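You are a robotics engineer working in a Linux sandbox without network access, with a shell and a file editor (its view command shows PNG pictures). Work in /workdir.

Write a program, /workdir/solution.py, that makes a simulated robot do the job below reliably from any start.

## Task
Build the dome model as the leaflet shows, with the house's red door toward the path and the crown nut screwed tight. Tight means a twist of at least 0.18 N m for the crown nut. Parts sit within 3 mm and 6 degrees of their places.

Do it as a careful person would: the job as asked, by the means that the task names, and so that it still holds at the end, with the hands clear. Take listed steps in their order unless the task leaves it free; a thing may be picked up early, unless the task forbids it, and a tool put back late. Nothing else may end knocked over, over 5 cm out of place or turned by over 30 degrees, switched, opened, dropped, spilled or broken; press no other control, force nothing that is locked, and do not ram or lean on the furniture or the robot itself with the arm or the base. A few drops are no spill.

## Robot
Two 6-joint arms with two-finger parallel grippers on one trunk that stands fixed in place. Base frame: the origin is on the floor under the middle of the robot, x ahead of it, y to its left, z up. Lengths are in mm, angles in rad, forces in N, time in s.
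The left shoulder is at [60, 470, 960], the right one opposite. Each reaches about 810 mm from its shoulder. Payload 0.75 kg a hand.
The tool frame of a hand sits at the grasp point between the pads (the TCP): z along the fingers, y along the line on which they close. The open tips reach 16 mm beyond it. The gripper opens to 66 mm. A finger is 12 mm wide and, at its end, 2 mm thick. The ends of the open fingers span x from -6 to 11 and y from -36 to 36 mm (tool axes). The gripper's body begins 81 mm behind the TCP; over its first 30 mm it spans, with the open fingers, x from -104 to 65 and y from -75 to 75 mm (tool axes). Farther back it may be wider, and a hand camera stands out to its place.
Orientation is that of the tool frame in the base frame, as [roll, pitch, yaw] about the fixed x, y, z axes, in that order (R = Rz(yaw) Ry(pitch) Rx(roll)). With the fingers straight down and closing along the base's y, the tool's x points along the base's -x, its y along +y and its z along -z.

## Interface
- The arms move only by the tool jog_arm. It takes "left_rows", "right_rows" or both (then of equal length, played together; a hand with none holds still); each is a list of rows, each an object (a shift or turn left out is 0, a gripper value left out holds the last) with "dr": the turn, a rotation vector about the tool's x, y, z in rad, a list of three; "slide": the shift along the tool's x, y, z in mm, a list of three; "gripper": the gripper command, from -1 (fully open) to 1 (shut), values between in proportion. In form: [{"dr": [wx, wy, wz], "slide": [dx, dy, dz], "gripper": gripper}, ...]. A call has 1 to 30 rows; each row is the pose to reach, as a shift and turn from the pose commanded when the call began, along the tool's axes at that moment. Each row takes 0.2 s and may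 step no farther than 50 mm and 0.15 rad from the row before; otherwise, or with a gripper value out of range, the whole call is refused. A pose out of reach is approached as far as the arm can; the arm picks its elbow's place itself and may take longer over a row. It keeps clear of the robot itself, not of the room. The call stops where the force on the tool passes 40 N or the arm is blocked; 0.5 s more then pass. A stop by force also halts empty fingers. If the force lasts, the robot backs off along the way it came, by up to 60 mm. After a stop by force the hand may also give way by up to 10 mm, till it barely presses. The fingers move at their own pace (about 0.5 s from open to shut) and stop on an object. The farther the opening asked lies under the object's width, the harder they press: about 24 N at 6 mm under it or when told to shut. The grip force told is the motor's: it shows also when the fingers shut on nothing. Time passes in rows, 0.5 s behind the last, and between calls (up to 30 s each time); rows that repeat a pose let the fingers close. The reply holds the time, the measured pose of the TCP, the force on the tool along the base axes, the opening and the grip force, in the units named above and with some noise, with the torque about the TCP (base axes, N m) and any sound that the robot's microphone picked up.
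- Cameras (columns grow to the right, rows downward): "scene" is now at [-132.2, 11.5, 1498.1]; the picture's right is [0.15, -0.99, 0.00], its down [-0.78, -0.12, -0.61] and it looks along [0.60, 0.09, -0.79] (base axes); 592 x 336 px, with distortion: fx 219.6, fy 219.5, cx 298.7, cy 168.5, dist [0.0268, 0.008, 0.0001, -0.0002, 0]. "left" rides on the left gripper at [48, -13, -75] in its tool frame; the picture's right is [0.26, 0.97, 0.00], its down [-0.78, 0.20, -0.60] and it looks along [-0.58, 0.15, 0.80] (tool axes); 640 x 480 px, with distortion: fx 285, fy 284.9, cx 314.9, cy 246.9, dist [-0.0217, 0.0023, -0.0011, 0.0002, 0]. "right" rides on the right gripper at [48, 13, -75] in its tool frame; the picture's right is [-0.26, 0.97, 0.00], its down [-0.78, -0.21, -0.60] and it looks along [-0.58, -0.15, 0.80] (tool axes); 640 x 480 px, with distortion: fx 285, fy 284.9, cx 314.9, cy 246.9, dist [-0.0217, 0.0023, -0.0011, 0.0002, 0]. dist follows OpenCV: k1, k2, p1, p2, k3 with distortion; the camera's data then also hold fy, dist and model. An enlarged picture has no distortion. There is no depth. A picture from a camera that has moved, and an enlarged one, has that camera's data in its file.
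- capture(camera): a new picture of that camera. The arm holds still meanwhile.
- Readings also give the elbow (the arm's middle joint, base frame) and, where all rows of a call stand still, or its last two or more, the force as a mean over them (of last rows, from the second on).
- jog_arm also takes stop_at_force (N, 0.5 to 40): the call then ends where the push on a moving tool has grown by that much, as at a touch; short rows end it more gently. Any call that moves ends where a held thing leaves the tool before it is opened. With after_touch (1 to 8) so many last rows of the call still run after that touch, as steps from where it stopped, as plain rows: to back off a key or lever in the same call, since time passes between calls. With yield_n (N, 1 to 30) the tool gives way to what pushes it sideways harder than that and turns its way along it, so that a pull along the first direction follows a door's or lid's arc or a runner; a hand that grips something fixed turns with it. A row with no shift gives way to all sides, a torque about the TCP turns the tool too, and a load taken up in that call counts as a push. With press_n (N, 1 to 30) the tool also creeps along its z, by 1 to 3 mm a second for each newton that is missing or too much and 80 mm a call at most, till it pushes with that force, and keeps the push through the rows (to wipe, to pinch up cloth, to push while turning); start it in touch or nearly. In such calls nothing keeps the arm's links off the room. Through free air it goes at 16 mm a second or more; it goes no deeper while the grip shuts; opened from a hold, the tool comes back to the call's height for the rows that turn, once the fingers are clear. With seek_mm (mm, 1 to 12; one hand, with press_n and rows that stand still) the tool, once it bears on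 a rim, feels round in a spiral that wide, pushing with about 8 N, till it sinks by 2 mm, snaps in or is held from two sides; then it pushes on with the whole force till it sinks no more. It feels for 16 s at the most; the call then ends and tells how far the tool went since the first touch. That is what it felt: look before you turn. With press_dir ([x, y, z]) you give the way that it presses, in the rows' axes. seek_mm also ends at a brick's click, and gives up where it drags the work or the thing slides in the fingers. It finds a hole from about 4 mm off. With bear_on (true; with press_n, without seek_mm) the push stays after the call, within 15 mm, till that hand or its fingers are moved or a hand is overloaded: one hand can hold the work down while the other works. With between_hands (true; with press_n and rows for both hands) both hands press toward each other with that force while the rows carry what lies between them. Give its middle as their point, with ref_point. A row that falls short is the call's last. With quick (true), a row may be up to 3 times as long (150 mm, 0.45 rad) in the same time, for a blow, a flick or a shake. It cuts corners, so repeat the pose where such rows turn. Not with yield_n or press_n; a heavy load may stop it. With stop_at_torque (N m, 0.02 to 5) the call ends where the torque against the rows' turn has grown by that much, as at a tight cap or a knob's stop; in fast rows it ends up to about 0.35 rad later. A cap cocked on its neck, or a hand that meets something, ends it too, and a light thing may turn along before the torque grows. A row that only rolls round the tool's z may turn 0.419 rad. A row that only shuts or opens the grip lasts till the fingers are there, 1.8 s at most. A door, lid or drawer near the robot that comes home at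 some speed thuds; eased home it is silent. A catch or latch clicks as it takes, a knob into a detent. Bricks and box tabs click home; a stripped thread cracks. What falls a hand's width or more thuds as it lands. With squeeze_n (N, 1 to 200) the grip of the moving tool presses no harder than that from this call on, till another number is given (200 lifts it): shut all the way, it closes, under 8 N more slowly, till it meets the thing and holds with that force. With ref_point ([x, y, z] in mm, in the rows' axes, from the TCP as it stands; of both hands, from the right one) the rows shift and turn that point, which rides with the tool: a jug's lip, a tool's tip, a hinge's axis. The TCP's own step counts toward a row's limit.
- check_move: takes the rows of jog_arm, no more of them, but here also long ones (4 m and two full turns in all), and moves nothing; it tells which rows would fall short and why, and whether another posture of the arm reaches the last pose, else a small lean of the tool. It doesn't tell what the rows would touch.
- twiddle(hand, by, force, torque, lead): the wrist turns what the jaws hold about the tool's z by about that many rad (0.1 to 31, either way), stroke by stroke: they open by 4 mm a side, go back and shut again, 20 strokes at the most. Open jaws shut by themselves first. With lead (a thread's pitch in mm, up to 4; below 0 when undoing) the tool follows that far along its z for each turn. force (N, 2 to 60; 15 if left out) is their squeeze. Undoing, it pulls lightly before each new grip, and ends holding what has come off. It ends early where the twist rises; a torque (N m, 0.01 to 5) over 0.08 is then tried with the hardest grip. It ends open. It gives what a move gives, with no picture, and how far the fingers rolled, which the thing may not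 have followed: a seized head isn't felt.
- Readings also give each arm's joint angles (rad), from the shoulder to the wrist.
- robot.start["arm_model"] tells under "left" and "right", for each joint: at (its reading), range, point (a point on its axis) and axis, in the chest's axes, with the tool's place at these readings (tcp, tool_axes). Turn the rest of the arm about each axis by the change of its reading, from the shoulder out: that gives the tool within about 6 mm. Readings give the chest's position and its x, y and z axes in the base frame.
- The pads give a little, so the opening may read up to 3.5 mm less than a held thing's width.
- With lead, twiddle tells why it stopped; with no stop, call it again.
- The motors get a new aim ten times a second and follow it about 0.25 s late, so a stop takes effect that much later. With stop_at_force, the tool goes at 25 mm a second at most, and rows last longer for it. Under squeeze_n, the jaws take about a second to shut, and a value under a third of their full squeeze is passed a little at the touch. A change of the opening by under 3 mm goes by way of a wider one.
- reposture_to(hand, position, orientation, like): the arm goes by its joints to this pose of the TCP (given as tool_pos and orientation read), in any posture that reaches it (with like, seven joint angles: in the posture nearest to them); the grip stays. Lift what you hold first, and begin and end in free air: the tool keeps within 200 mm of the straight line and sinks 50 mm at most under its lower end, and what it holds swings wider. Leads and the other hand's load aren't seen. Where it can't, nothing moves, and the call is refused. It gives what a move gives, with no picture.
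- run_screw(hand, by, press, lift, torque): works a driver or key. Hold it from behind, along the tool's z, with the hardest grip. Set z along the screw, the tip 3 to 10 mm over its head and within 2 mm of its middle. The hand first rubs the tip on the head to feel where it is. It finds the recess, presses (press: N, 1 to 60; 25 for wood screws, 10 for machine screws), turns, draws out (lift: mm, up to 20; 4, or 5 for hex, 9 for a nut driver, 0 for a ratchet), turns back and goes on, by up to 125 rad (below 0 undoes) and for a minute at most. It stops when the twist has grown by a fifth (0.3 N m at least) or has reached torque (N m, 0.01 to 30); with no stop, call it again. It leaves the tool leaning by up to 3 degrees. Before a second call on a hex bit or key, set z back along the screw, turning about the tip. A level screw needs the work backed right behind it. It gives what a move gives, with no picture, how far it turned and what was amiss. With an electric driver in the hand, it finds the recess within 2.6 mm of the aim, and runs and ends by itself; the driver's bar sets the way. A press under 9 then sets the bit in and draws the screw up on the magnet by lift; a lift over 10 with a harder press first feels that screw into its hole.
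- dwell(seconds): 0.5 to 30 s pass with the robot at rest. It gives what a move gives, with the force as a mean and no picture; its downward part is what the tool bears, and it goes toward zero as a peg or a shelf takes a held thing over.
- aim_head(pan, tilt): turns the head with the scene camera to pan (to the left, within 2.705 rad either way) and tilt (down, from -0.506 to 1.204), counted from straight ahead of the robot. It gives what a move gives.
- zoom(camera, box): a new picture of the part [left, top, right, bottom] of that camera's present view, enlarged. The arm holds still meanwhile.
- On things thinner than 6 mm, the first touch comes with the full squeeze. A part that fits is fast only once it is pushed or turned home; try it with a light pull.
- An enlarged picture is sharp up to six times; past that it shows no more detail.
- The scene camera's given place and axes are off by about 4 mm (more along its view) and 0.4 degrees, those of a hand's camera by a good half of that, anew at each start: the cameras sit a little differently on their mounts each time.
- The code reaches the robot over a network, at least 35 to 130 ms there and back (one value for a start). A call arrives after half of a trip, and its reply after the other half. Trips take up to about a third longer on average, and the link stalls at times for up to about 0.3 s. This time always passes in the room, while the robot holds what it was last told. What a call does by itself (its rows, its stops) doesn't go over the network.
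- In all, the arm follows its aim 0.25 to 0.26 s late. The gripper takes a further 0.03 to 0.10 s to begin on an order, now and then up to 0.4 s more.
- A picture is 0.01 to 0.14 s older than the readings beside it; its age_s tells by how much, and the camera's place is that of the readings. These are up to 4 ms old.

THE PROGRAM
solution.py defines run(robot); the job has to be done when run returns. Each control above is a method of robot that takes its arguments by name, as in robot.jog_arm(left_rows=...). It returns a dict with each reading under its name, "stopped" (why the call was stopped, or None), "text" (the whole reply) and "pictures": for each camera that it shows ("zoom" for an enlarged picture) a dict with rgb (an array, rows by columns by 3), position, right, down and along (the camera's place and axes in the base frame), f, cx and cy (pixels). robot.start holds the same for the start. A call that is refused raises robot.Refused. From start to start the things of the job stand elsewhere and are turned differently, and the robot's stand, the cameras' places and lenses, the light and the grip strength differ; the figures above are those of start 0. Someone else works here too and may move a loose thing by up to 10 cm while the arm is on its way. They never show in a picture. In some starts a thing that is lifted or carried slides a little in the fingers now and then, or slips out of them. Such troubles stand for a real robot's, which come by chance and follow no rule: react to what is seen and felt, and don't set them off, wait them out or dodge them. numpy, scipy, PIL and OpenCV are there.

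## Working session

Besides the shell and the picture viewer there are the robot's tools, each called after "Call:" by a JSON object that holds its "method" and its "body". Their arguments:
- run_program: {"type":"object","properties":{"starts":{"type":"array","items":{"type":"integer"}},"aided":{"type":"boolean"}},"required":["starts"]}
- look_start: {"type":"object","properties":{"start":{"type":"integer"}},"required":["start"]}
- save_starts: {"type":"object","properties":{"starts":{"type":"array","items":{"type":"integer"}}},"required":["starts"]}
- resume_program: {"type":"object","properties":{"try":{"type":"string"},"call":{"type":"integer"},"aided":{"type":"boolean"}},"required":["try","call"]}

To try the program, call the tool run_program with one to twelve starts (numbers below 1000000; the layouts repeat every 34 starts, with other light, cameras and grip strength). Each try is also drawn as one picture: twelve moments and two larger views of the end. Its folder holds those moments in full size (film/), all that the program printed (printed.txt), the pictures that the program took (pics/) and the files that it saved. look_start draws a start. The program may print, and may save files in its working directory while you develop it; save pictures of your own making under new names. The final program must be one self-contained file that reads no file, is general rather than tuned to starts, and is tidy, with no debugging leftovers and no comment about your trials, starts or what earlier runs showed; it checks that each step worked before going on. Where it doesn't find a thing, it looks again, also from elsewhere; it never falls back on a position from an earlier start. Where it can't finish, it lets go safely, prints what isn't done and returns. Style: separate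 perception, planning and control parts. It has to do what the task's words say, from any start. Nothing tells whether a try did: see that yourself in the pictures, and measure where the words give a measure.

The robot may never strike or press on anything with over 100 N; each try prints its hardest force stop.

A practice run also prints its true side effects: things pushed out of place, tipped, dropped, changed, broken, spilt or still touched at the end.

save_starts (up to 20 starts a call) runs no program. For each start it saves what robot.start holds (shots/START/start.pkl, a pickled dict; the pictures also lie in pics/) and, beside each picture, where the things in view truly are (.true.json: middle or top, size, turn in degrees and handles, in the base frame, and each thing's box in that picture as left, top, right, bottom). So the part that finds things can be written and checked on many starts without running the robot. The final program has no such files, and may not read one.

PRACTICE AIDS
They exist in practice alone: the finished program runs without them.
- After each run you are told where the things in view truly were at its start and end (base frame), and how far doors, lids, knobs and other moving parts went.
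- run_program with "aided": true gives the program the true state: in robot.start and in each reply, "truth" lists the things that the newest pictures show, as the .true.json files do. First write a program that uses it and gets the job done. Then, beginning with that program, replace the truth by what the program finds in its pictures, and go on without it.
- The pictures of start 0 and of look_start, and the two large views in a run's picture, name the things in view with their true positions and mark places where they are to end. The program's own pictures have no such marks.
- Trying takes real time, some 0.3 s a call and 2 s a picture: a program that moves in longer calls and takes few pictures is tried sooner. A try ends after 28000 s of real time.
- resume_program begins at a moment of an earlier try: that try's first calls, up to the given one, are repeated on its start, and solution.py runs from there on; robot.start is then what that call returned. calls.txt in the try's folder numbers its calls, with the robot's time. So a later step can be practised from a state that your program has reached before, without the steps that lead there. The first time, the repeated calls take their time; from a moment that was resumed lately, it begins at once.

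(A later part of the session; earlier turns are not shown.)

```bash
cd /workdir; ls; wc -l src/*.py dev/*.py ex/*.py | tail -60; cat dev/mk.sh; cat src/a_math.py src/b_mesh.py
```

```text
__pycache__
dev
ex
pics
runs
shots
solution.py
src
start0
   126 src/a_math.py
   127 src/b_mesh.py
   156 src/c_shapes.py
    76 src/d_arm.py
   241 src/e_view.py
   397 src/f_belief.py
   183 src/g_find.py
   205 src/h_space.py
   317 src/i_grasps.py
    51 src/i_swing.py
    45 src/i_views.py
   184 src/j_motion.py
   361 src/k_skills.py
    38 dev/bench.py
    13 dev/c2.py
    18 dev/chk_body.py
    21 dev/close.py
    12 dev/cstat.py
    16 dev/cstat2.py
     4 dev/ed.py
    39 dev/errmodel.py
   102 dev/ex_base.py
    17 dev/fine.py
    22 dev/fine2.py
    23 dev/fit_base.py
    16 dev/fit_base2.py
    28 dev/fit_finger.py
    49 dev/fit_finger2.py
    46 dev/fit_parts.py
    45 dev/fit_parts2.py
    17 dev/fit_strip.py
    23 dev/fitplay.py
    60 dev/harness.py
    22 dev/jlog.py
    18 dev/kin0.py
    68 dev/lib.py
    52 dev/lib2.py
    13 dev/mont.py
     8 dev/mount.py
    13 dev/mount2.py
    15 dev/mount3.py
    16 dev/quant.py
    27 dev/r_tmp.py
    17 dev/refit.py
    47 dev/refit_all.py
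    13 dev/refit_rib.py
    27 dev/replay7.py
    21 dev/why.py
    42 dev/world.py
    16 ex/common.py
    25 ex/dither.py
    43 ex/e1.py
    15 ex/e2.py
    40 ex/e3.py
    25 ex/e4.py
    16 ex/e5.py
    55 ex/e5c.py
  3732 total
#!/bin/bash
# usage: mk.sh experiment.py  -> solution.py = src + experiment
cd /workdir; python3 - "$@" <<'P'
import sys,glob
parts=[open(f).read().rstrip('\n')+'\n' for f in sorted(glob.glob('src/*.py'))+sys.argv[1:]]
open('solution.py','w').write('\n\n'.join(parts))
P
python3 -m py_compile solution.py && wc -l solution.py
"""Builds the dome model: house, roof, trees, mast, ribs, hoop and crown nut.

The file has four parts: geometry (frames, shapes, the arm), perception (fitting
the shapes to pictures), planning (grasps and paths) and control (moves and the job).
Lengths are in mm, angles in rad, poses are 4 x 4 matrices in the robot's base frame.
"""
import functools
import itertools
import re

import cv2
import numpy as np
from scipy.spatial import ConvexHull, cKDTree
from scipy.spatial.transform import Rotation

cv2.setNumThreads(1)

# =============================================================================
# Geometry: frames
# =============================================================================

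DEG = np.pi / 180
UP = np.array([0.0, 0.0, 1.0])


def norm(v):
    return float(np.linalg.norm(v))


def unit(v):
    v = np.asarray(v, float)
    return v / (np.linalg.norm(v, axis=-1, keepdims=True) + 1e-12)


def wrap(angle, period=2 * np.pi):
    return (angle + period / 2) % period - period / 2


def skew(v):
    return np.array([[0.0, -v[2], v[1]], [v[2], 0.0, -v[0]], [-v[1], v[0], 0.0]])


def rot(w):
    """Rotation matrix of a rotation vector."""
    angle = norm(w)
    if angle < 1e-12:
        return np.eye(3)
    k = skew(np.asarray(w, float) / angle)
    return np.eye(3) + np.sin(angle) * k + (1 - np.cos(angle)) * (k @ k)


def rotvec(R):
    """Rotation vector of a rotation matrix."""
    w = 0.5 * np.array([R[2, 1] - R[1, 2], R[0, 2] - R[2, 0], R[1, 0] - R[0, 1]])
    sine, cosine = norm(w), 0.5 * (R[0, 0] + R[1, 1] + R[2, 2] - 1)
    if cosine < -0.99:
        return Rotation.from_matrix(R[:3, :3]).as_rotvec()
    return w if sine < 1e-9 else w * np.arctan2(sine, cosine) / sine


def rot_y(a):
    c, s = np.cos(a), np.sin(a)
    return np.array([[c, 0.0, s], [0.0, 1.0, 0.0], [-s, 0.0, c]])


def rot_z(a):
    c, s = np.cos(a), np.sin(a)
    return np.array([[c, -s, 0.0], [s, c, 0.0], [0.0, 0.0, 1.0]])


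def pose(p=(0, 0, 0), R=None):
    T = np.eye(4)
    T[:3, 3] = p
    if R is not None:
        T[:3, :3] = R
    return T


def inv(T):
    return pose(-T[:3, :3].T @ T[:3, 3], T[:3, :3].T)


def apply(T, points):
    return np.asarray(points, float) @ T[:3, :3].T + T[:3, 3]


def from_twist(d):
    """Pose of a shift d[:3] and a turn d[3:]."""
    return pose(d[:3], rot(d[3:]))


def to_twist(T):
    return np.concatenate([T[:3, 3], rotvec(T)])


def adjoint(T):
    """Takes a twist in the frame T to the same twist in the frame that T is given in."""
    A = np.zeros((6, 6))
    A[:3, :3] = A[3:, 3:] = T[:3, :3]
    A[:3, 3:] = skew(T[:3, 3]) @ T[:3, :3]
    return A


def shifted(T, shift):
    """The pose T, moved along the base axes."""
    return pose(T[:3, 3] + shift, T[:3, :3])


def yaw_of(T):
    return np.arctan2(T[1, 0] - T[0, 1], T[0, 0] + T[1, 1])


def lean_of(T):
    """Angle between the z axis of T and the vertical."""
    return np.arccos(np.clip(T[2, 2], -1, 1))


def heading(angle):
    return np.array([np.cos(angle), np.sin(angle), 0.0])


def turn_between(a, b):
    """The shortest rotation that takes direction a to direction b."""
    axis = np.cross(a, b)
    return rot(unit(axis) * np.arctan2(norm(axis), np.dot(a, b)))


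# =============================================================================
# Geometry: shapes
# =============================================================================

# The look of each material: its brightness where it faces up, and its hue (red against blue, green against both).
LOOKS = {
    "table": (150, 0, 0), "turf": (82, 0.26, 0.43), "wood": (160, 0.54, 0.11), "orange": (130, 1.1, 0.05),
    "bark": (60, 0.42, 0.02), "steel": (135, 0, 0), "sand": (185, 0.38, 0.1), "leaf": (90, -0.05, 0.87),
    "yellow": (150, 1.04, 0.55), "red": (95, 0.9, -0.52), "glass": (55, 0.17, 0.14), "tile": (85, 0.65, -0.08),
    "pink": (140, 0.4, -0.73), "brass": (135, 0.95, 0.37), "plate": (60, -0.04, -0.01), "hole": (22, 0.85, 0.2),
    "robot": (36, 0.03, 0), "finger": (36, 0.04, 0),
}
MATERIALS = list(LOOKS)
BRIGHTNESS, HUES = np.array(list(LOOKS.values()))[:, 0], np.array(list(LOOKS.values()))[:, 1:]


class Mesh:
    """Convex flat faces, counter-clockwise from outside, each of one material."""

    def __init__(self):
        self.points, self.faces, self.materials = [], [], []

    def loft(self, rings, material, bottom=False, top=False):
        """Joins rings of points by quads; material is a name, or one name for each band."""
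        start, n = len(self.points), len(rings[0])
        names = [material] * (len(rings) - 1) if isinstance(material, str) else material
        for ring in rings:
            self.points.extend(np.asarray(ring, float))
        for i, name in enumerate(names):
            a, b = start + i * n, start + (i + 1) * n
            for j in range(n):
                k = (j + 1) % n
                self.add_face([a + j, a + k, b + k, b + j], name)
        if bottom:
            self.add_face(range(start + n - 1, start - 1, -1), names[0])
        if top:
            last = start + (len(rings) - 1) * n
            self.add_face(range(last, last + n), top if isinstance(top, str) else names[-1])
        return self

    def box(self, low, high, material):
        size, at = np.subtract(high, low), np.add(high, low) / 2
        return self.loft([rectangle(size[0], size[1], z, at) for z in (low[2], high[2])], material, True, True)

    def lathe(self, profile, material, n=24, at=(0, 0), bottom=False, top=False):
        """Turns a list of (radius, height) about the vertical."""
        return self.loft([circle(r, z, n, at) for r, z in profile], material, bottom, top)

    def socket(self, outline, wall, floor, top, material, T=np.eye(4), chamfer=1.5):
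        """A wall round a hole with a chamfer; outline(margin, height) gives the hole grown by a margin."""
        rings = outline(wall, floor), outline(wall, top), outline(chamfer, top), outline(0, top - chamfer), outline(0, floor)
        return self.loft([apply(T, ring) for ring in rings], material)

    def patch(self, corners, material):
        start = len(self.points)
        self.points.extend(np.asarray(corners, float))
        self.add_face(range(start, start + len(corners)), material)
        return self

    def add_face(self, corners, material):
        self.faces.append(np.array(list(corners)))
        self.materials.append(MATERIALS.index(material))

    def done(self):
        """Works out the normals and the edges."""
        self.points, self.materials = np.array(self.points), np.array(self.materials)
        self.normals = unit([np.cross(self.points[f], self.points[np.roll(f, -1)]).sum(0) for f in self.faces])
        self.centres = np.array([self.points[f].mean(0) for f in self.faces])
        owners = {}
        for i, face in enumerate(self.faces):
            for a, b in zip(face, np.roll(face, -1)):
                owners.setdefault((min(a, b), max(a, b)), []).append(i)
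        self.edges = np.array(list(owners))
        self.edge_faces = np.array([(f[0], f[-1]) for f in owners.values()])
        f, g = self.edge_faces.T
        self.sharp = ((f == g) | (self.materials[f] != self.materials[g])
                      | ((self.normals[f] * self.normals[g]).sum(1) < np.cos(32 * DEG)))
        return self


def surface_points(mesh, spacing):
    """Points all over the faces of a mesh, about so far apart."""
    points = [mesh.points]
    for a, b in mesh.points[mesh.edges[mesh.sharp]]:
        points.append(np.linspace(a, b, int(norm(b - a) / spacing * 1.5) + 2))
    for face in mesh.faces:
        corners = mesh.points[face]
        for b, c in zip(corners[1:], corners[2:]):
            n = int(max(norm(b - corners[0]), norm(c - corners[0]), norm(c - b)) / spacing) + 1
            i, j = np.triu_indices(n + 1)
            points.append(corners[0] + np.outer(i / n, b - corners[0]) + np.outer(1 - j / n, c - corners[0]))
    return thinned(np.concatenate(points), spacing)


def thinned(points, spacing):
    """The first of the points in each cell of a grid."""
    cells = np.floor(points / spacing + 0.37) @ (1.0, 1e4, 1e8)
    return points[np.unique(cells, return_index=True)[1]]


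def circle(radius, z, n=24, at=(0, 0), phase=0.0):
    a = phase + np.arange(n) * 2 * np.pi / n
    return np.c_[at[0] + radius * np.cos(a), at[1] + radius * np.sin(a), np.full(n, z)]


def hexagon(across_flats, z, at=(0, 0)):
    """A hexagon with corners on the x axis."""
    return circle(across_flats / np.sqrt(3), z, 6, at)


def rectangle(length, width, z, at=(0, 0)):
    x, y = length / 2, width / 2
    return np.array([[x, -y, z], [x, y, z], [-x, y, z], [-x, -y, z]]) + [at[0], at[1], 0]



def round_hole(radius):
    return lambda margin, z: circle(radius + margin, z, 20)


def hex_hole(across_flats):
    return lambda margin, z: hexagon(across_flats + 2 * margin, z)


def square_hole(length, width):
    return lambda margin, z: rectangle(length + 2 * margin, width + 2 * margin, z)
```

```bash
cd /workdir; cat src/c_shapes.py src/d_arm.py
```

```text
# The model's measures. Heights of the base count from the table, those of a part from its underside.
TURF, BASE_RADIUS, PLATE = 18.0, 145.0, 9.0
FRAME_AT, TREE_AT = (-62.0, 0.0), ((33.0, 56.0), (33.0, -56.0))
RIB_RADIUS, RIB_INNER, RIB_OUTER, RIB_CENTRE = 118.0, 111.0, 125.0, 15.4
RIB_TURNS = np.arange(30, 360, 60) * DEG
STUD_TOP, THREAD_START, THREAD_END, PITCH = 151.0, 144.15, 138.2, 1.0
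RACK_PITCH = 37.0
RACK_PLATES = (((-24.8, -117), (112.2, 150.7)), ((-138.7, -107.5), (-89.9, 111.1)))


def base_mesh():
    """The round base; its path points along -x."""
    mesh = Mesh().lathe([(BASE_RADIUS, 0), (BASE_RADIUS, TURF), (140, TURF)], "wood", 72, top="turf")
    mesh.socket(hex_hole(16.8), 4, TURF, 42, "orange")
    for turn in RIB_TURNS:
        mesh.socket(square_hole(14.8, 6.8), 4, TURF, 32, "orange", pose(RIB_RADIUS * heading(turn), rot_z(turn)))
    for at in TREE_AT:
        mesh.socket(round_hole(4.4), 3.6, TURF, 30.5, "bark", pose((*at, 0)))
    mesh.socket(square_hole(34.8, 46.8), 3, TURF, 23.5, "steel", pose((*FRAME_AT, 0)))
    z = TURF + 0.3
    return mesh.patch([[-82.5, 7.6, z], [-139, 14, z], [-139, -14, z], [-82.5, -7.6, z]], "sand").done()


def rack_mesh():
    """The rack, with the holder strip before it. The ribs stand along its y axis, their tops toward +x."""
    mesh = Mesh()
    for low, high in RACK_PLATES:
        mesh.box((*low, 0), (*high, PLATE), "plate")
    mesh.box((91.3, -107.2, 119.5), (103.3, 107.2, 129.6), "wood")
    for y in (-102.5, 102.5):
        mesh.box((91.3, y - 4.3, PLATE), (103.3, y + 4.3, 119.5), "wood")
    for k in range(6):
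        mesh.socket(square_hole(15.5, 7.5), 4, PLATE, 20.5, "steel", pose((0, (k - 2.5) * RACK_PITCH, 0)))
    for y in (82.1, 22.1):
        mesh.socket(round_hole(4.8), 4, PLATE, 20.5, "steel", pose((-114.3, y, 0)))
    return mesh.socket(hex_hole(18), 4, PLATE, 25, "steel", pose((-114.3, -55.2, 0))).done()


def house_mesh():
    """The house; its door is on the side that faces -y."""
    outline = square_hole(38.8, 26.8)
    rings = [outline(3.6, 0), outline(3.6, 32), outline(1.5, 32), outline(0, 30.5), outline(0, 25)]
    mesh = Mesh().loft(rings, "yellow", True, True)
    for x0, x1, z0, z1, material in ((-5.5, 5.5, 7, 25.5, "red"), (10.3, 18.4, 16.2, 24.3, "glass"),
                                     (-18.4, -10.3, 16.2, 24.3, "glass")):
        mesh.patch([[x0, -17.3, z0], [x1, -17.3, z0], [x1, -17.3, z1], [x0, -17.3, z1]], material)
    return mesh.done()


def roof_mesh():
    def gable(x):
        return [[x, -20, 6.5], [x, 20, 6.5], [x, 20, 11], [x, 1, 26], [x, -1, 26], [x, -20, 11]]
    mesh = Mesh().loft([gable(-25), gable(25)], "tile", True, True)
    return mesh.loft([rectangle(38, 26, 0), rectangle(38, 26, 6.5)], "tile", True).done()


def tree_mesh():
    profile = [(4, 0), (4, 25.6), (5.6, 25.6), (13.1, 32.6), (13.1, 46.8), (9.2, 55.7), (3.3, 61)]
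    return Mesh().lathe(profile, ["bark"] + ["leaf"] * 5, 20, bottom=True, top=True).done()


def mast_mesh():
    """The mast; the wedges between the slots of its hub stand over the corners of its foot."""
    def wedge(gap, z):
        half = 30 * DEG - np.arcsin(gap / 27)
        return np.array([[2 * gap, 0, z]] + [27 * heading(a) + z * UP for a in np.linspace(-half, half, 4)])
    mesh = Mesh().loft([hexagon(16, 0), hexagon(16, 28.5)], "orange", True, True)
    mesh.lathe([(7, 28.5), (7, 118)], "wood", 20)
    mesh.lathe([(27, 118), (27, 122.5)], "orange", 36, bottom=True, top=True)
    mesh.lathe([(9.5, 122.5), (9.5, 136.4)], "orange", 20, top=True)
    mesh.lathe([(3, 136.4), (3, 149.5), (2, 151)], "steel", 12, top=True)
    for k in range(6):
        T = pose(R=rot_z(k * 60 * DEG))
        mesh.loft([apply(T, wedge(*at)) for at in ((3.4, 122.5), (3.4, 132.3), (5.05, 136.4))], "orange", top=True)
    return mesh.done()


def rib_point(radius, angle):
    """A point in the plane of a rib, whose origin is under its foot and whose x points away from the mast."""
    return np.array([radius * np.cos(angle) - RIB_RADIUS, 0.0, RIB_CENTRE + radius * np.sin(angle)])


def rib_mesh():
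    knob, ledge = 24.3 * DEG, 34.2 * DEG
    cuts = [(np.array([-x, 0, z]), np.array([x, 0, z])) for x, z in ((5.5, 0), (7, 1.5))]
    cuts += [(rib_point(RIB_INNER, a), rib_point(RIB_OUTER, a)) for a in np.linspace(0, knob, 6)]
    cuts.append((rib_point(RIB_INNER, (knob + ledge) / 2), np.array([-3.0, 0, rib_point(RIB_OUTER, ledge)[2]])))
    cuts += [(rib_point(RIB_INNER, a), np.minimum(rib_point(RIB_OUTER, b), 138))
             for a, b in np.linspace((ledge, ledge), np.arccos([10.8 / RIB_INNER, 10.8 / RIB_OUTER]), 11)]
    half = np.array([0, 3.0, 0])
    return Mesh().loft([[o - half, o + half, i + half, i - half] for i, o in cuts], "wood", True, True).done()


def hoop_mesh():
    return Mesh().lathe([(104.7, 0), (112, 0), (112, 12), (104.7, 12), (104.7, 0)], "pink", 72).done()


def nut_mesh():
    profile = [(3.3, 0), (19, 0), (19, 4), (12.9, 4), (12.9, 16), (3.3, 16), (3.3, 0)]
    return Mesh().lathe(profile, ["brass"] * 5 + ["hole"], 30).done()


class Shape:
    """A kind of thing. It looks the same after 1 / symmetry of a turn about z (0: after any turn)."""

    def __init__(self, name, mesh, material, symmetry):
        self.name, self.mesh, self.material, self.symmetry = name, mesh, material, symmetry
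        self.cloud = surface_points(mesh, 4.0)
        self.centre = (mesh.points.min(0) + mesh.points.max(0)) / 2
        self.radius = float(np.linalg.norm(mesh.points - self.centre, axis=1).max())


BASE = Shape("base", base_mesh(), "turf", 1)
RACK = Shape("rack", rack_mesh(), "wood", 1)
HOUSE = Shape("house", house_mesh(), "yellow", 1)
ROOF = Shape("roof", roof_mesh(), "tile", 2)
TREE = Shape("tree", tree_mesh(), "leaf", 0)
MAST = Shape("mast", mast_mesh(), "orange", 6)
RIB = Shape("rib", rib_mesh(), "wood", 1)
HOOP = Shape("hoop", hoop_mesh(), "pink", 0)
NUT = Shape("nut", nut_mesh(), "brass", 0)
KIT = [BASE, RACK, HOOP, TREE, TREE, MAST, HOUSE, ROOF, NUT] + 6 * [RIB]


def finger_mesh(sign):
    """One finger in the tool's frame, with its inner tip at y = 0."""
    cuts = ((-78, -15, 22, 8, 26), (-60, -15, 22, 8, 26), (-59, -27, 27, 8, 25.7), (-50, -26.4, 29, 7.2, 25.7),
            (-39, -22.3, 22, 6, 25.7), (-33.8, -20.3, 18.4, 5.5, 23.4), (15.6, -1.85, 8.75, 0.23, 1.08))
    rings = [np.array([[x1, y0, z], [x1, y1, z], [x0, y1, z], [x0, y0, z]], float) for z, x0, x1, y0, y1 in cuts]
    rings = [ring[::sign] * (1, sign, 1) for ring in rings]
    return Mesh().loft(rings, ["robot"] * 5 + ["finger"], True, True).done()


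FINGERS = {sign: finger_mesh(sign) for sign in (1, -1)}
PAD = np.array([3.0, 0.0, 9.0])

# Boxes round the rest of a hand, in the tool's frame: rails, bracket, rear camera, wrist.
HAND_BOXES = (((-24, -75, -112), (22, 75, -77)), ((-66, -22, -135), (28, 22, -88)),
              ((-107, -25, -140), (-60, 25, -88)), ((-30, -32, -215), (30, 32, -108)))


def camera_box(side):
    y = -13 if side == "left" else 13
    return (20, y - 13, -92), (63, y + 13, -61)


def boxes_mesh(boxes):
    mesh = Mesh()
    for low, high in boxes:
        mesh.box(low, high, "robot")
    return mesh.done()


HAND_MESH = boxes_mesh(HAND_BOXES)
CAMERA_MESH = {side: boxes_mesh([camera_box(side)]) for side in ("left", "right")}
LINK_MESH = boxes_mesh([((-28, -34, -20), (28, 34, 320))])
# =============================================================================
# Geometry: the arm
# =============================================================================

SIDES = ("left", "right")
OTHER = {"left": "right", "right": "left"}
SHOULDER = {"left": np.array([60.0, 470.0, 960.0]), "right": np.array([60.0, -470.0, 960.0])}
CAMERA_AT = {"left": (47.7, -12.6, -75.05), "right": (47.7, 12.6, -75.05)}
UPPER_ARM, FOREARM, HAND = np.array([59.55, 0.0, 300.0]), 300.0, 199.7

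# The joints are kept in this box: inside their ranges, clear of a straight elbow or wrist.
JOINT_LOW = np.array([-2.0, -1.6, 0.5, -2.9, 0.17, -2.95])
JOINT_HIGH = np.array([2.0, 1.17, 2.8, 2.9, 2.1, 2.95])


def arm_frames(side, q):
    """The axes of the joints, a point on each, and the pose of the tool."""
    shoulder = SHOULDER[side]
    turned = rot_z(q[0])
    upper = turned @ rot_y(q[1])
    fore = upper @ rot_y(q[2])
    rolled = fore @ rot_z(q[3])
    hand = rolled @ rot_y(q[4]) @ rot_z(q[5])
    elbow = shoulder + upper @ UPPER_ARM
    wrist = elbow + fore[:, 2] * FOREARM
    axes = np.array([UP, turned[:, 1], turned[:, 1], fore[:, 2], rolled[:, 1], hand[:, 2]])
    return axes, np.array([shoulder, shoulder, elbow, wrist, wrist, wrist]), pose(wrist + hand[:, 2] * HAND, hand)


def tool_pose(side, q):
    return arm_frames(side, q)[2]


def link_poses(side, q):
    """Poses of the upper arm and the forearm, with z along them."""
    axes, points, _ = arm_frames(side, q)
    return [pose(a, np.c_[np.cross(axes[1], unit(b - a)), axes[1], unit(b - a)])
            for a, b in ((points[1], points[2]), (points[2], points[3]))]


def solve_joints(side, T):
    """Joint angles for one tool pose or a stack of them; the elbow is straight where it is too far."""
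    R = T[..., :3, :3]
    x, y, z = np.moveaxis(T[..., :3, 3] - R[..., 2] * HAND - SHOULDER[side], -1, 0)
    length, slant = norm(UPPER_ARM), np.arctan2(UPPER_ARM[0], UPPER_ARM[2])
    bend = np.arccos(np.clip((x * x + y * y + z * z - length ** 2 - FOREARM ** 2) / (2 * length * FOREARM), -1, 1))
    turn = np.arctan2(y, x)
    rise = np.arctan2(np.hypot(x, y), z) - np.arctan2(FOREARM * np.sin(bend), length + FOREARM * np.cos(bend))
    c, s, cp, sp = np.cos(turn), np.sin(turn), np.cos(rise + bend), np.sin(rise + bend)
    fore = np.stack([c * cp, s * cp, -sp, -s, c, 0 * c, c * sp, s * sp, cp], -1).reshape(R.shape)
    M = fore @ R
    return np.stack([turn, rise - slant, bend + slant, np.arctan2(M[..., 1, 2], M[..., 0, 2]),
                     np.arccos(np.clip(M[..., 2, 2], -1, 1)), np.arctan2(M[..., 2, 1], -M[..., 2, 0])], -1)


def joint_room(q):
    """How far the joints are from the nearest side of their box; below zero if outside."""
    return np.minimum(q - JOINT_LOW, JOINT_HIGH - q).min(-1)


def arm_jacobian(side, q):
    """Twist of the tool, in its own frame, for each joint."""
    axes, points, T = arm_frames(side, q)
    return np.c_[np.cross(axes, T[:3, 3] - points) @ T[:3, :3], axes @ T[:3, :3]].T


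def arm_load(side, q):
    """Torque of the arm's weight about each joint, in N m."""
    axes, points, T = arm_frames(side, q)
    masses = ((0.8, 0.35 * points[1] + 0.65 * points[2], 2), (0.7, (points[2] + points[3]) / 2, 3),
              (0.75, apply(T, (-15, 0, -105)), 6))
    load = np.zeros(6)
    for mass, centre, joints in masses:
        lever = centre - points[:joints]
        load[:joints] += 9.81e-3 * mass * (axes[:joints, 1] * lever[:, 0] - axes[:joints, 0] * lever[:, 1])
    return load
```

```bash
cd /workdir; cat src/e_view.py
```

```text
# =============================================================================
# Perception: pictures, drawing shapes into them and finding their edges
# =============================================================================

NEAR = 12.0
HUE_AXES = np.array([[1, -0.8], [0, 1.6], [-1, -0.8]], np.float32)


def hue_of(colours):
    """Two numbers that stay the same in light and shade."""
    return np.log(np.maximum(colours, 0) + 12) @ HUE_AXES


def light_of(colours):
    return np.log(np.maximum(colours.mean(-1), 0) + 25)


class Lens:
    """A camera without distortion."""

    def __init__(self, size, f, centre):
        self.size, self.f, self.centre = np.array(size), float(f), np.array(centre, float)

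    def project(self, points):
        """Pixels of points that are given in the camera's frame."""
        return self.f * points[..., :2] / np.maximum(points[..., 2:], 1e-3) + self.centre

    def rays(self, pixels):
        xy = (np.asarray(pixels, float) - self.centre) / self.f
        return np.concatenate([xy, np.ones(xy.shape[:-1] + (1,))], -1)

    def inside(self, pixels, margin=0):
        return np.all((pixels >= margin) & (pixels <= self.size - 1 - margin), axis=-1)


class Picture(Lens):
    """A picture freed of its distortion, with the camera's pose as the robot tells it."""

    def __init__(self, data):
        rgb = np.ascontiguousarray(data["rgb"], np.uint8)
        super().__init__(rgb.shape[1::-1], data["f"], (data["cx"], data["cy"]))
        if "dist" in data:
            given = np.array([[self.f, 0, data["cx"]], [0, data.get("fy", self.f), data["cy"]], [0, 0, 1.0]])
            ideal = given.copy()
            ideal[1, 1] = self.f
            maps = cv2.initUndistortRectifyMap(given, np.array(data["dist"], float), None, ideal,
                                               tuple(self.size), cv2.CV_32FC1)
            rgb = cv2.remap(rgb, *maps, cv2.INTER_CUBIC, borderMode=cv2.BORDER_REPLICATE)
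        self.rgb = rgb
        self.smooth = cv2.GaussianBlur(rgb.astype(np.float32), (0, 0), 0.7)
        u, _, vt = np.linalg.svd(np.array([data["right"], data["down"], data["along"]], float).T)
        self.told = pose(data["position"], u @ vt)
        self.gain = np.ones(3, np.float32)

    def balance(self):
        """Takes out the colour cast, by what is grey in the picture."""
        colours = self.smooth[::3, ::3].reshape(-1, 3)
        colours = colours[(colours.min(1) > 55) & (colours.max(1) < 240)]
        for reach in (0.4, 0.2, 0.1):
            grey = colours[np.linalg.norm(hue_of(colours * self.gain), axis=1) < reach]
            if len(grey) > 100:
                self.gain = np.median(grey.mean(1, keepdims=True) / grey, axis=0)
        return self

    def colours(self, pixels):
        """White-balanced colours at a two-dimensional array of pixels."""
        pixels = pixels.astype(np.float32)
        return cv2.remap(self.smooth, pixels[..., 0], pixels[..., 1], cv2.INTER_LINEAR,
                         borderMode=cv2.BORDER_REPLICATE) * self.gain


def clip_near(corners):
    """The part of a polygon that lies before the camera."""
    kept = []
    for a, b in zip(corners, np.roll(corners, -1, 0)):
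        if a[2] >= NEAR:
            kept.append(a)
        if (a[2] >= NEAR) != (b[2] >= NEAR):
            kept.append(a + (b - a) * (NEAR - a[2]) / (b[2] - a[2]))
    return np.array(kept)


class Drawing:
    """What a picture should show: nearness (1 / depth), item, material and light of each pixel."""

    def __init__(self, picture, camera, items):
        self.picture = picture
        w, h = picture.size
        self.nearness = np.zeros((h, w), np.float32)
        self.face = np.zeros((h, w), np.int32)
        self.u = ((np.arange(w) - picture.centre[0]) / picture.f).astype(np.float32)
        self.v = ((np.arange(h) - picture.centre[1]) / picture.f).astype(np.float32)[:, None]
        item, material, rise = [[-1]], [[0]], [[1.0]]
        first = 1
        for i, (mesh, T) in enumerate(items):
            self.draw(mesh, inv(camera) @ T, first)
            first += len(mesh.faces)
            item.append(np.full(len(mesh.faces), i))
            material.append(mesh.materials)
            rise.append(mesh.normals @ T[2, :3])
        self.item, self.material, self.rise = map(np.concatenate, (item, material, rise))
        self.light = np.log(BRIGHTNESS[self.material] * (0.58 + np.where(self.rise > 0, 0.42, 0.15) * self.rise) + 25)

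    def draw(self, mesh, T, first):
        picture = self.picture
        points = apply(T, mesh.points)
        if points[:, 2].max() < NEAR:
            return
        pixels = picture.project(points)
        normals = mesh.normals @ T[:3, :3].T
        offsets = (normals * apply(T, mesh.centres)).sum(1)
        behind = points[:, 2] < NEAR
        clipped = behind.any()
        w, h = picture.size
        for i in np.flatnonzero(offsets < -1e-3):
            face = mesh.faces[i]
            corners = pixels[face]
            if clipped and behind[face].any():
                if behind[face].all():
                    continue
                corners = picture.project(clip_near(points[face]))
            (x0, y0), (x1, y1) = corners.min(0), corners.max(0)
            x0, y0, x1, y1 = max(int(x0), 0), max(int(y0), 0), min(int(x1) + 2, w), min(int(y1) + 2, h)
            if x0 >= x1 or y0 >= y1:
                continue
            mask = np.zeros((y1 - y0, x1 - x0), np.uint8)
            cv2.fillConvexPoly(mask, np.round((corners - (x0, y0)) * 8).astype(np.int32), 1, cv2.LINE_8, 3)
            a, b, c = (normals[i] / offsets[i]).astype(np.float32)
            nearness = np.minimum(a * self.u[x0:x1] + (b * self.v[y0:y1] + c),
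                                  np.float32(1 / max(points[face, 2].min(), NEAR)))
            window = self.nearness[y0:y1, x0:x1]
            shown = mask.view(bool) & (nearness > window)
            window[shown] = nearness[shown]
            self.face[y0:y1, x0:x1][shown] = first + i

    def index(self, pixels):
        pixels = np.clip(np.round(pixels).astype(int), 0, self.picture.size - 1)
        return pixels[..., 1], pixels[..., 0]


class Edges:
    """Points on the edges of one mesh that a picture should show, with the colours on both sides.

    An edge is plain where two materials meet, so that it shows in any light.
    """

    def __init__(self, drawing, mesh, T, spacing=5.0, most=400):
        picture = self.picture = drawing.picture
        points = apply(T, mesh.points)
        front = ((mesh.normals @ T[:3, :3].T) * apply(T, mesh.centres)).sum(1) < 0
        f, g = front[mesh.edge_faces.T]
        ends = mesh.edges[((f != g) | (mesh.sharp & f)) & (points[mesh.edges, 2].min(1) > NEAR)]
        a, b = picture.project(points[ends[:, 0]]), picture.project(points[ends[:, 1]])
        length = np.minimum(np.linalg.norm(b - a, axis=1), 1500) + 1e-6
        along = np.concatenate([[0], np.cumsum(length)])
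        at = np.arange(spacing / 2, along[-1], spacing)
        which = np.searchsorted(along, at) - 1
        share = ((at - along[which]) / length[which])[:, None]
        where = points[ends[which, 0]] * (1 - share) + points[ends[which, 1]] * share
        normal = unit(b - a)[which][:, ::-1] * (1, -1)
        pixel = picture.project(where)
        left, right = (drawing.index(pixel + side * normal) for side in (-2.0, 2.0))
        nearest = np.maximum(drawing.nearness[left], drawing.nearness[right])
        farthest = np.minimum(drawing.nearness[left], drawing.nearness[right])
        depth = where[:, 2]
        slack = 1.0 + 3.0 * depth / picture.f
        faces = np.c_[drawing.face[left], drawing.face[right]]
        keep = (picture.inside(pixel, 3) & (faces[:, 0] != faces[:, 1])
                & (nearest * (depth - 3 * slack) < 1) & (farthest * (depth - slack) < 1))
        for side in (-6.0, -2.0, 2.0, 6.0):
            beside = drawing.index(pixel + side * normal)
            material = drawing.material[drawing.face[beside]]
            keep &= material != MATERIALS.index("robot")
            if MATERIALS.index("finger") not in mesh.materials:
                keep &= (material != MATERIALS.index("finger")) | (drawing.nearness[beside] * (depth - 1) < 1)
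        materials, light = drawing.material[faces], np.diff(drawing.light[faces])[:, 0]
        coloured = np.linalg.norm(np.diff(HUES[materials], axis=1)[:, 0], axis=1) > 0.27
        keep = np.flatnonzero(keep & (coloured | (np.abs(light) > 0.12)))
        if len(keep) > most:
            keep = keep[np.linspace(0, len(keep) - 1, most).astype(int)]
        self.ends, self.share = ends[which[keep]], share[keep]
        self.points, self.pixel, self.normal = apply(inv(T), where[keep]), pixel[keep], normal[keep]
        self.hues, self.light, self.coloured = HUES[materials[keep]], light[keep], coloured[keep]
        self.akin = (self.hues[:, :, 0].min(1) > 0.5) & (np.ptp(self.hues[:, :, 1], axis=1) < 0.4)
        self.mixed = np.ptp(materials[keep], axis=1) > 0
        self.plain = (self.coloured & ~self.akin) | (self.mixed & (np.abs(self.light) > 0.5))

    def __len__(self):
        return len(self.pixel)

    def strength(self, before, after, chosen=slice(None)):
        """How well a step between two colours matches the expected one, from 0 to 1."""
        hues, light = self.hues[chosen, :, None], self.light[chosen, None]
        change = hues[:, 1] - hues[:, 0]
        size = np.linalg.norm(change, axis=2) + 1e-6
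        seen = hue_of(before) - hues[:, 0], hue_of(after) - hues[:, 1]
        by_hue = 1.0
        for side, sign in ((0, 1), (1, -1)):
            along = (seen[side] * change).sum(2) / size
            across = (seen[side] ** 2).sum(2) - along ** 2
            leeway = 0.2 + 0.25 * np.linalg.norm(hues[:, side], axis=2)
            by_hue = by_hue * np.clip(2.1 - 3.5 * sign * along / size, 0, 1) / (1 + (across / leeway ** 2) ** 2)
        by_hue = by_hue * np.clip(3 * (1 + ((seen[1] - seen[0]) * change).sum(2) / size ** 2) - 0.5, 0, 1)
        step = np.maximum((light_of(after) - light_of(before)) * np.sign(light), 0)
        leeway = np.where(self.mixed & self.akin, 0.5, 0.06)[chosen, None]
        by_light = np.tanh(step / (0.4 * np.abs(light) + 0.08)) / (1 + (((seen[1] - seen[0]) ** 2).sum(2) / leeway) ** 2)
        return np.where(self.coloured[chosen, None], by_hue, by_light)

    def search(self, reach):
        """Looks across each edge; gives the places of its three best matches and their strengths."""
        offsets = np.arange(-reach - 2, reach + 3)
        colours = self.picture.colours(self.pixel[:, None] + offsets[:, None] * self.normal[:, None])
        steps = colours[:, 2:] - colours[:, :-2]
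        towards = unit((self.hues[:, 1] - self.hues[:, 0]) @ np.linalg.pinv(HUE_AXES))
        slope = np.where(self.coloured[:, None], np.einsum("nkc,nc->nk", steps, towards) + 0.5 * np.abs(steps.mean(2)),
                         steps.mean(2) * np.sign(self.light)[:, None])
        strength = self.strength(colours[:, :-4], colours[:, 4:])
        low, mid, high = slope[:, :-2], slope[:, 1:-1], slope[:, 2:]
        strength = strength * ((mid >= low) & (mid > high) & (mid > 0))
        place = offsets[2:-2] + 0.5 * (high - low) / np.maximum(2 * mid - low - high, 1e-6)
        best = np.argsort(-strength, axis=1)[:, :3]
        return np.clip(np.take_along_axis(place, best, 1), -99, 99), np.take_along_axis(strength, best, 1)

    def jacobian(self, T):
        """Offsets along the normals with the mesh at T, and their change with a twist of the mesh."""
        points = apply(T, self.points)
        offset = ((self.picture.project(points) - self.pixel) * self.normal).sum(1)
        z = points[:, 2:]
        pull = np.c_[self.normal, -(self.normal * points[:, :2] / z).sum(1)] * self.picture.f / z
        pull = pull @ T[:3, :3]
        return offset, np.c_[pull, np.cross(self.points, pull)]


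def settle(offset, places, strengths, sigma):
    """Soft choice among the matches of each edge point: (gap to its match, weight)."""
    gaps = places - offset[:, None]
    weights = strengths ** 2 * np.exp(-0.5 * (gaps / sigma) ** 2)
    total = weights.sum(1)
    return (weights * gaps).sum(1) / (total + 1e-9), total / (total + 0.15)
```

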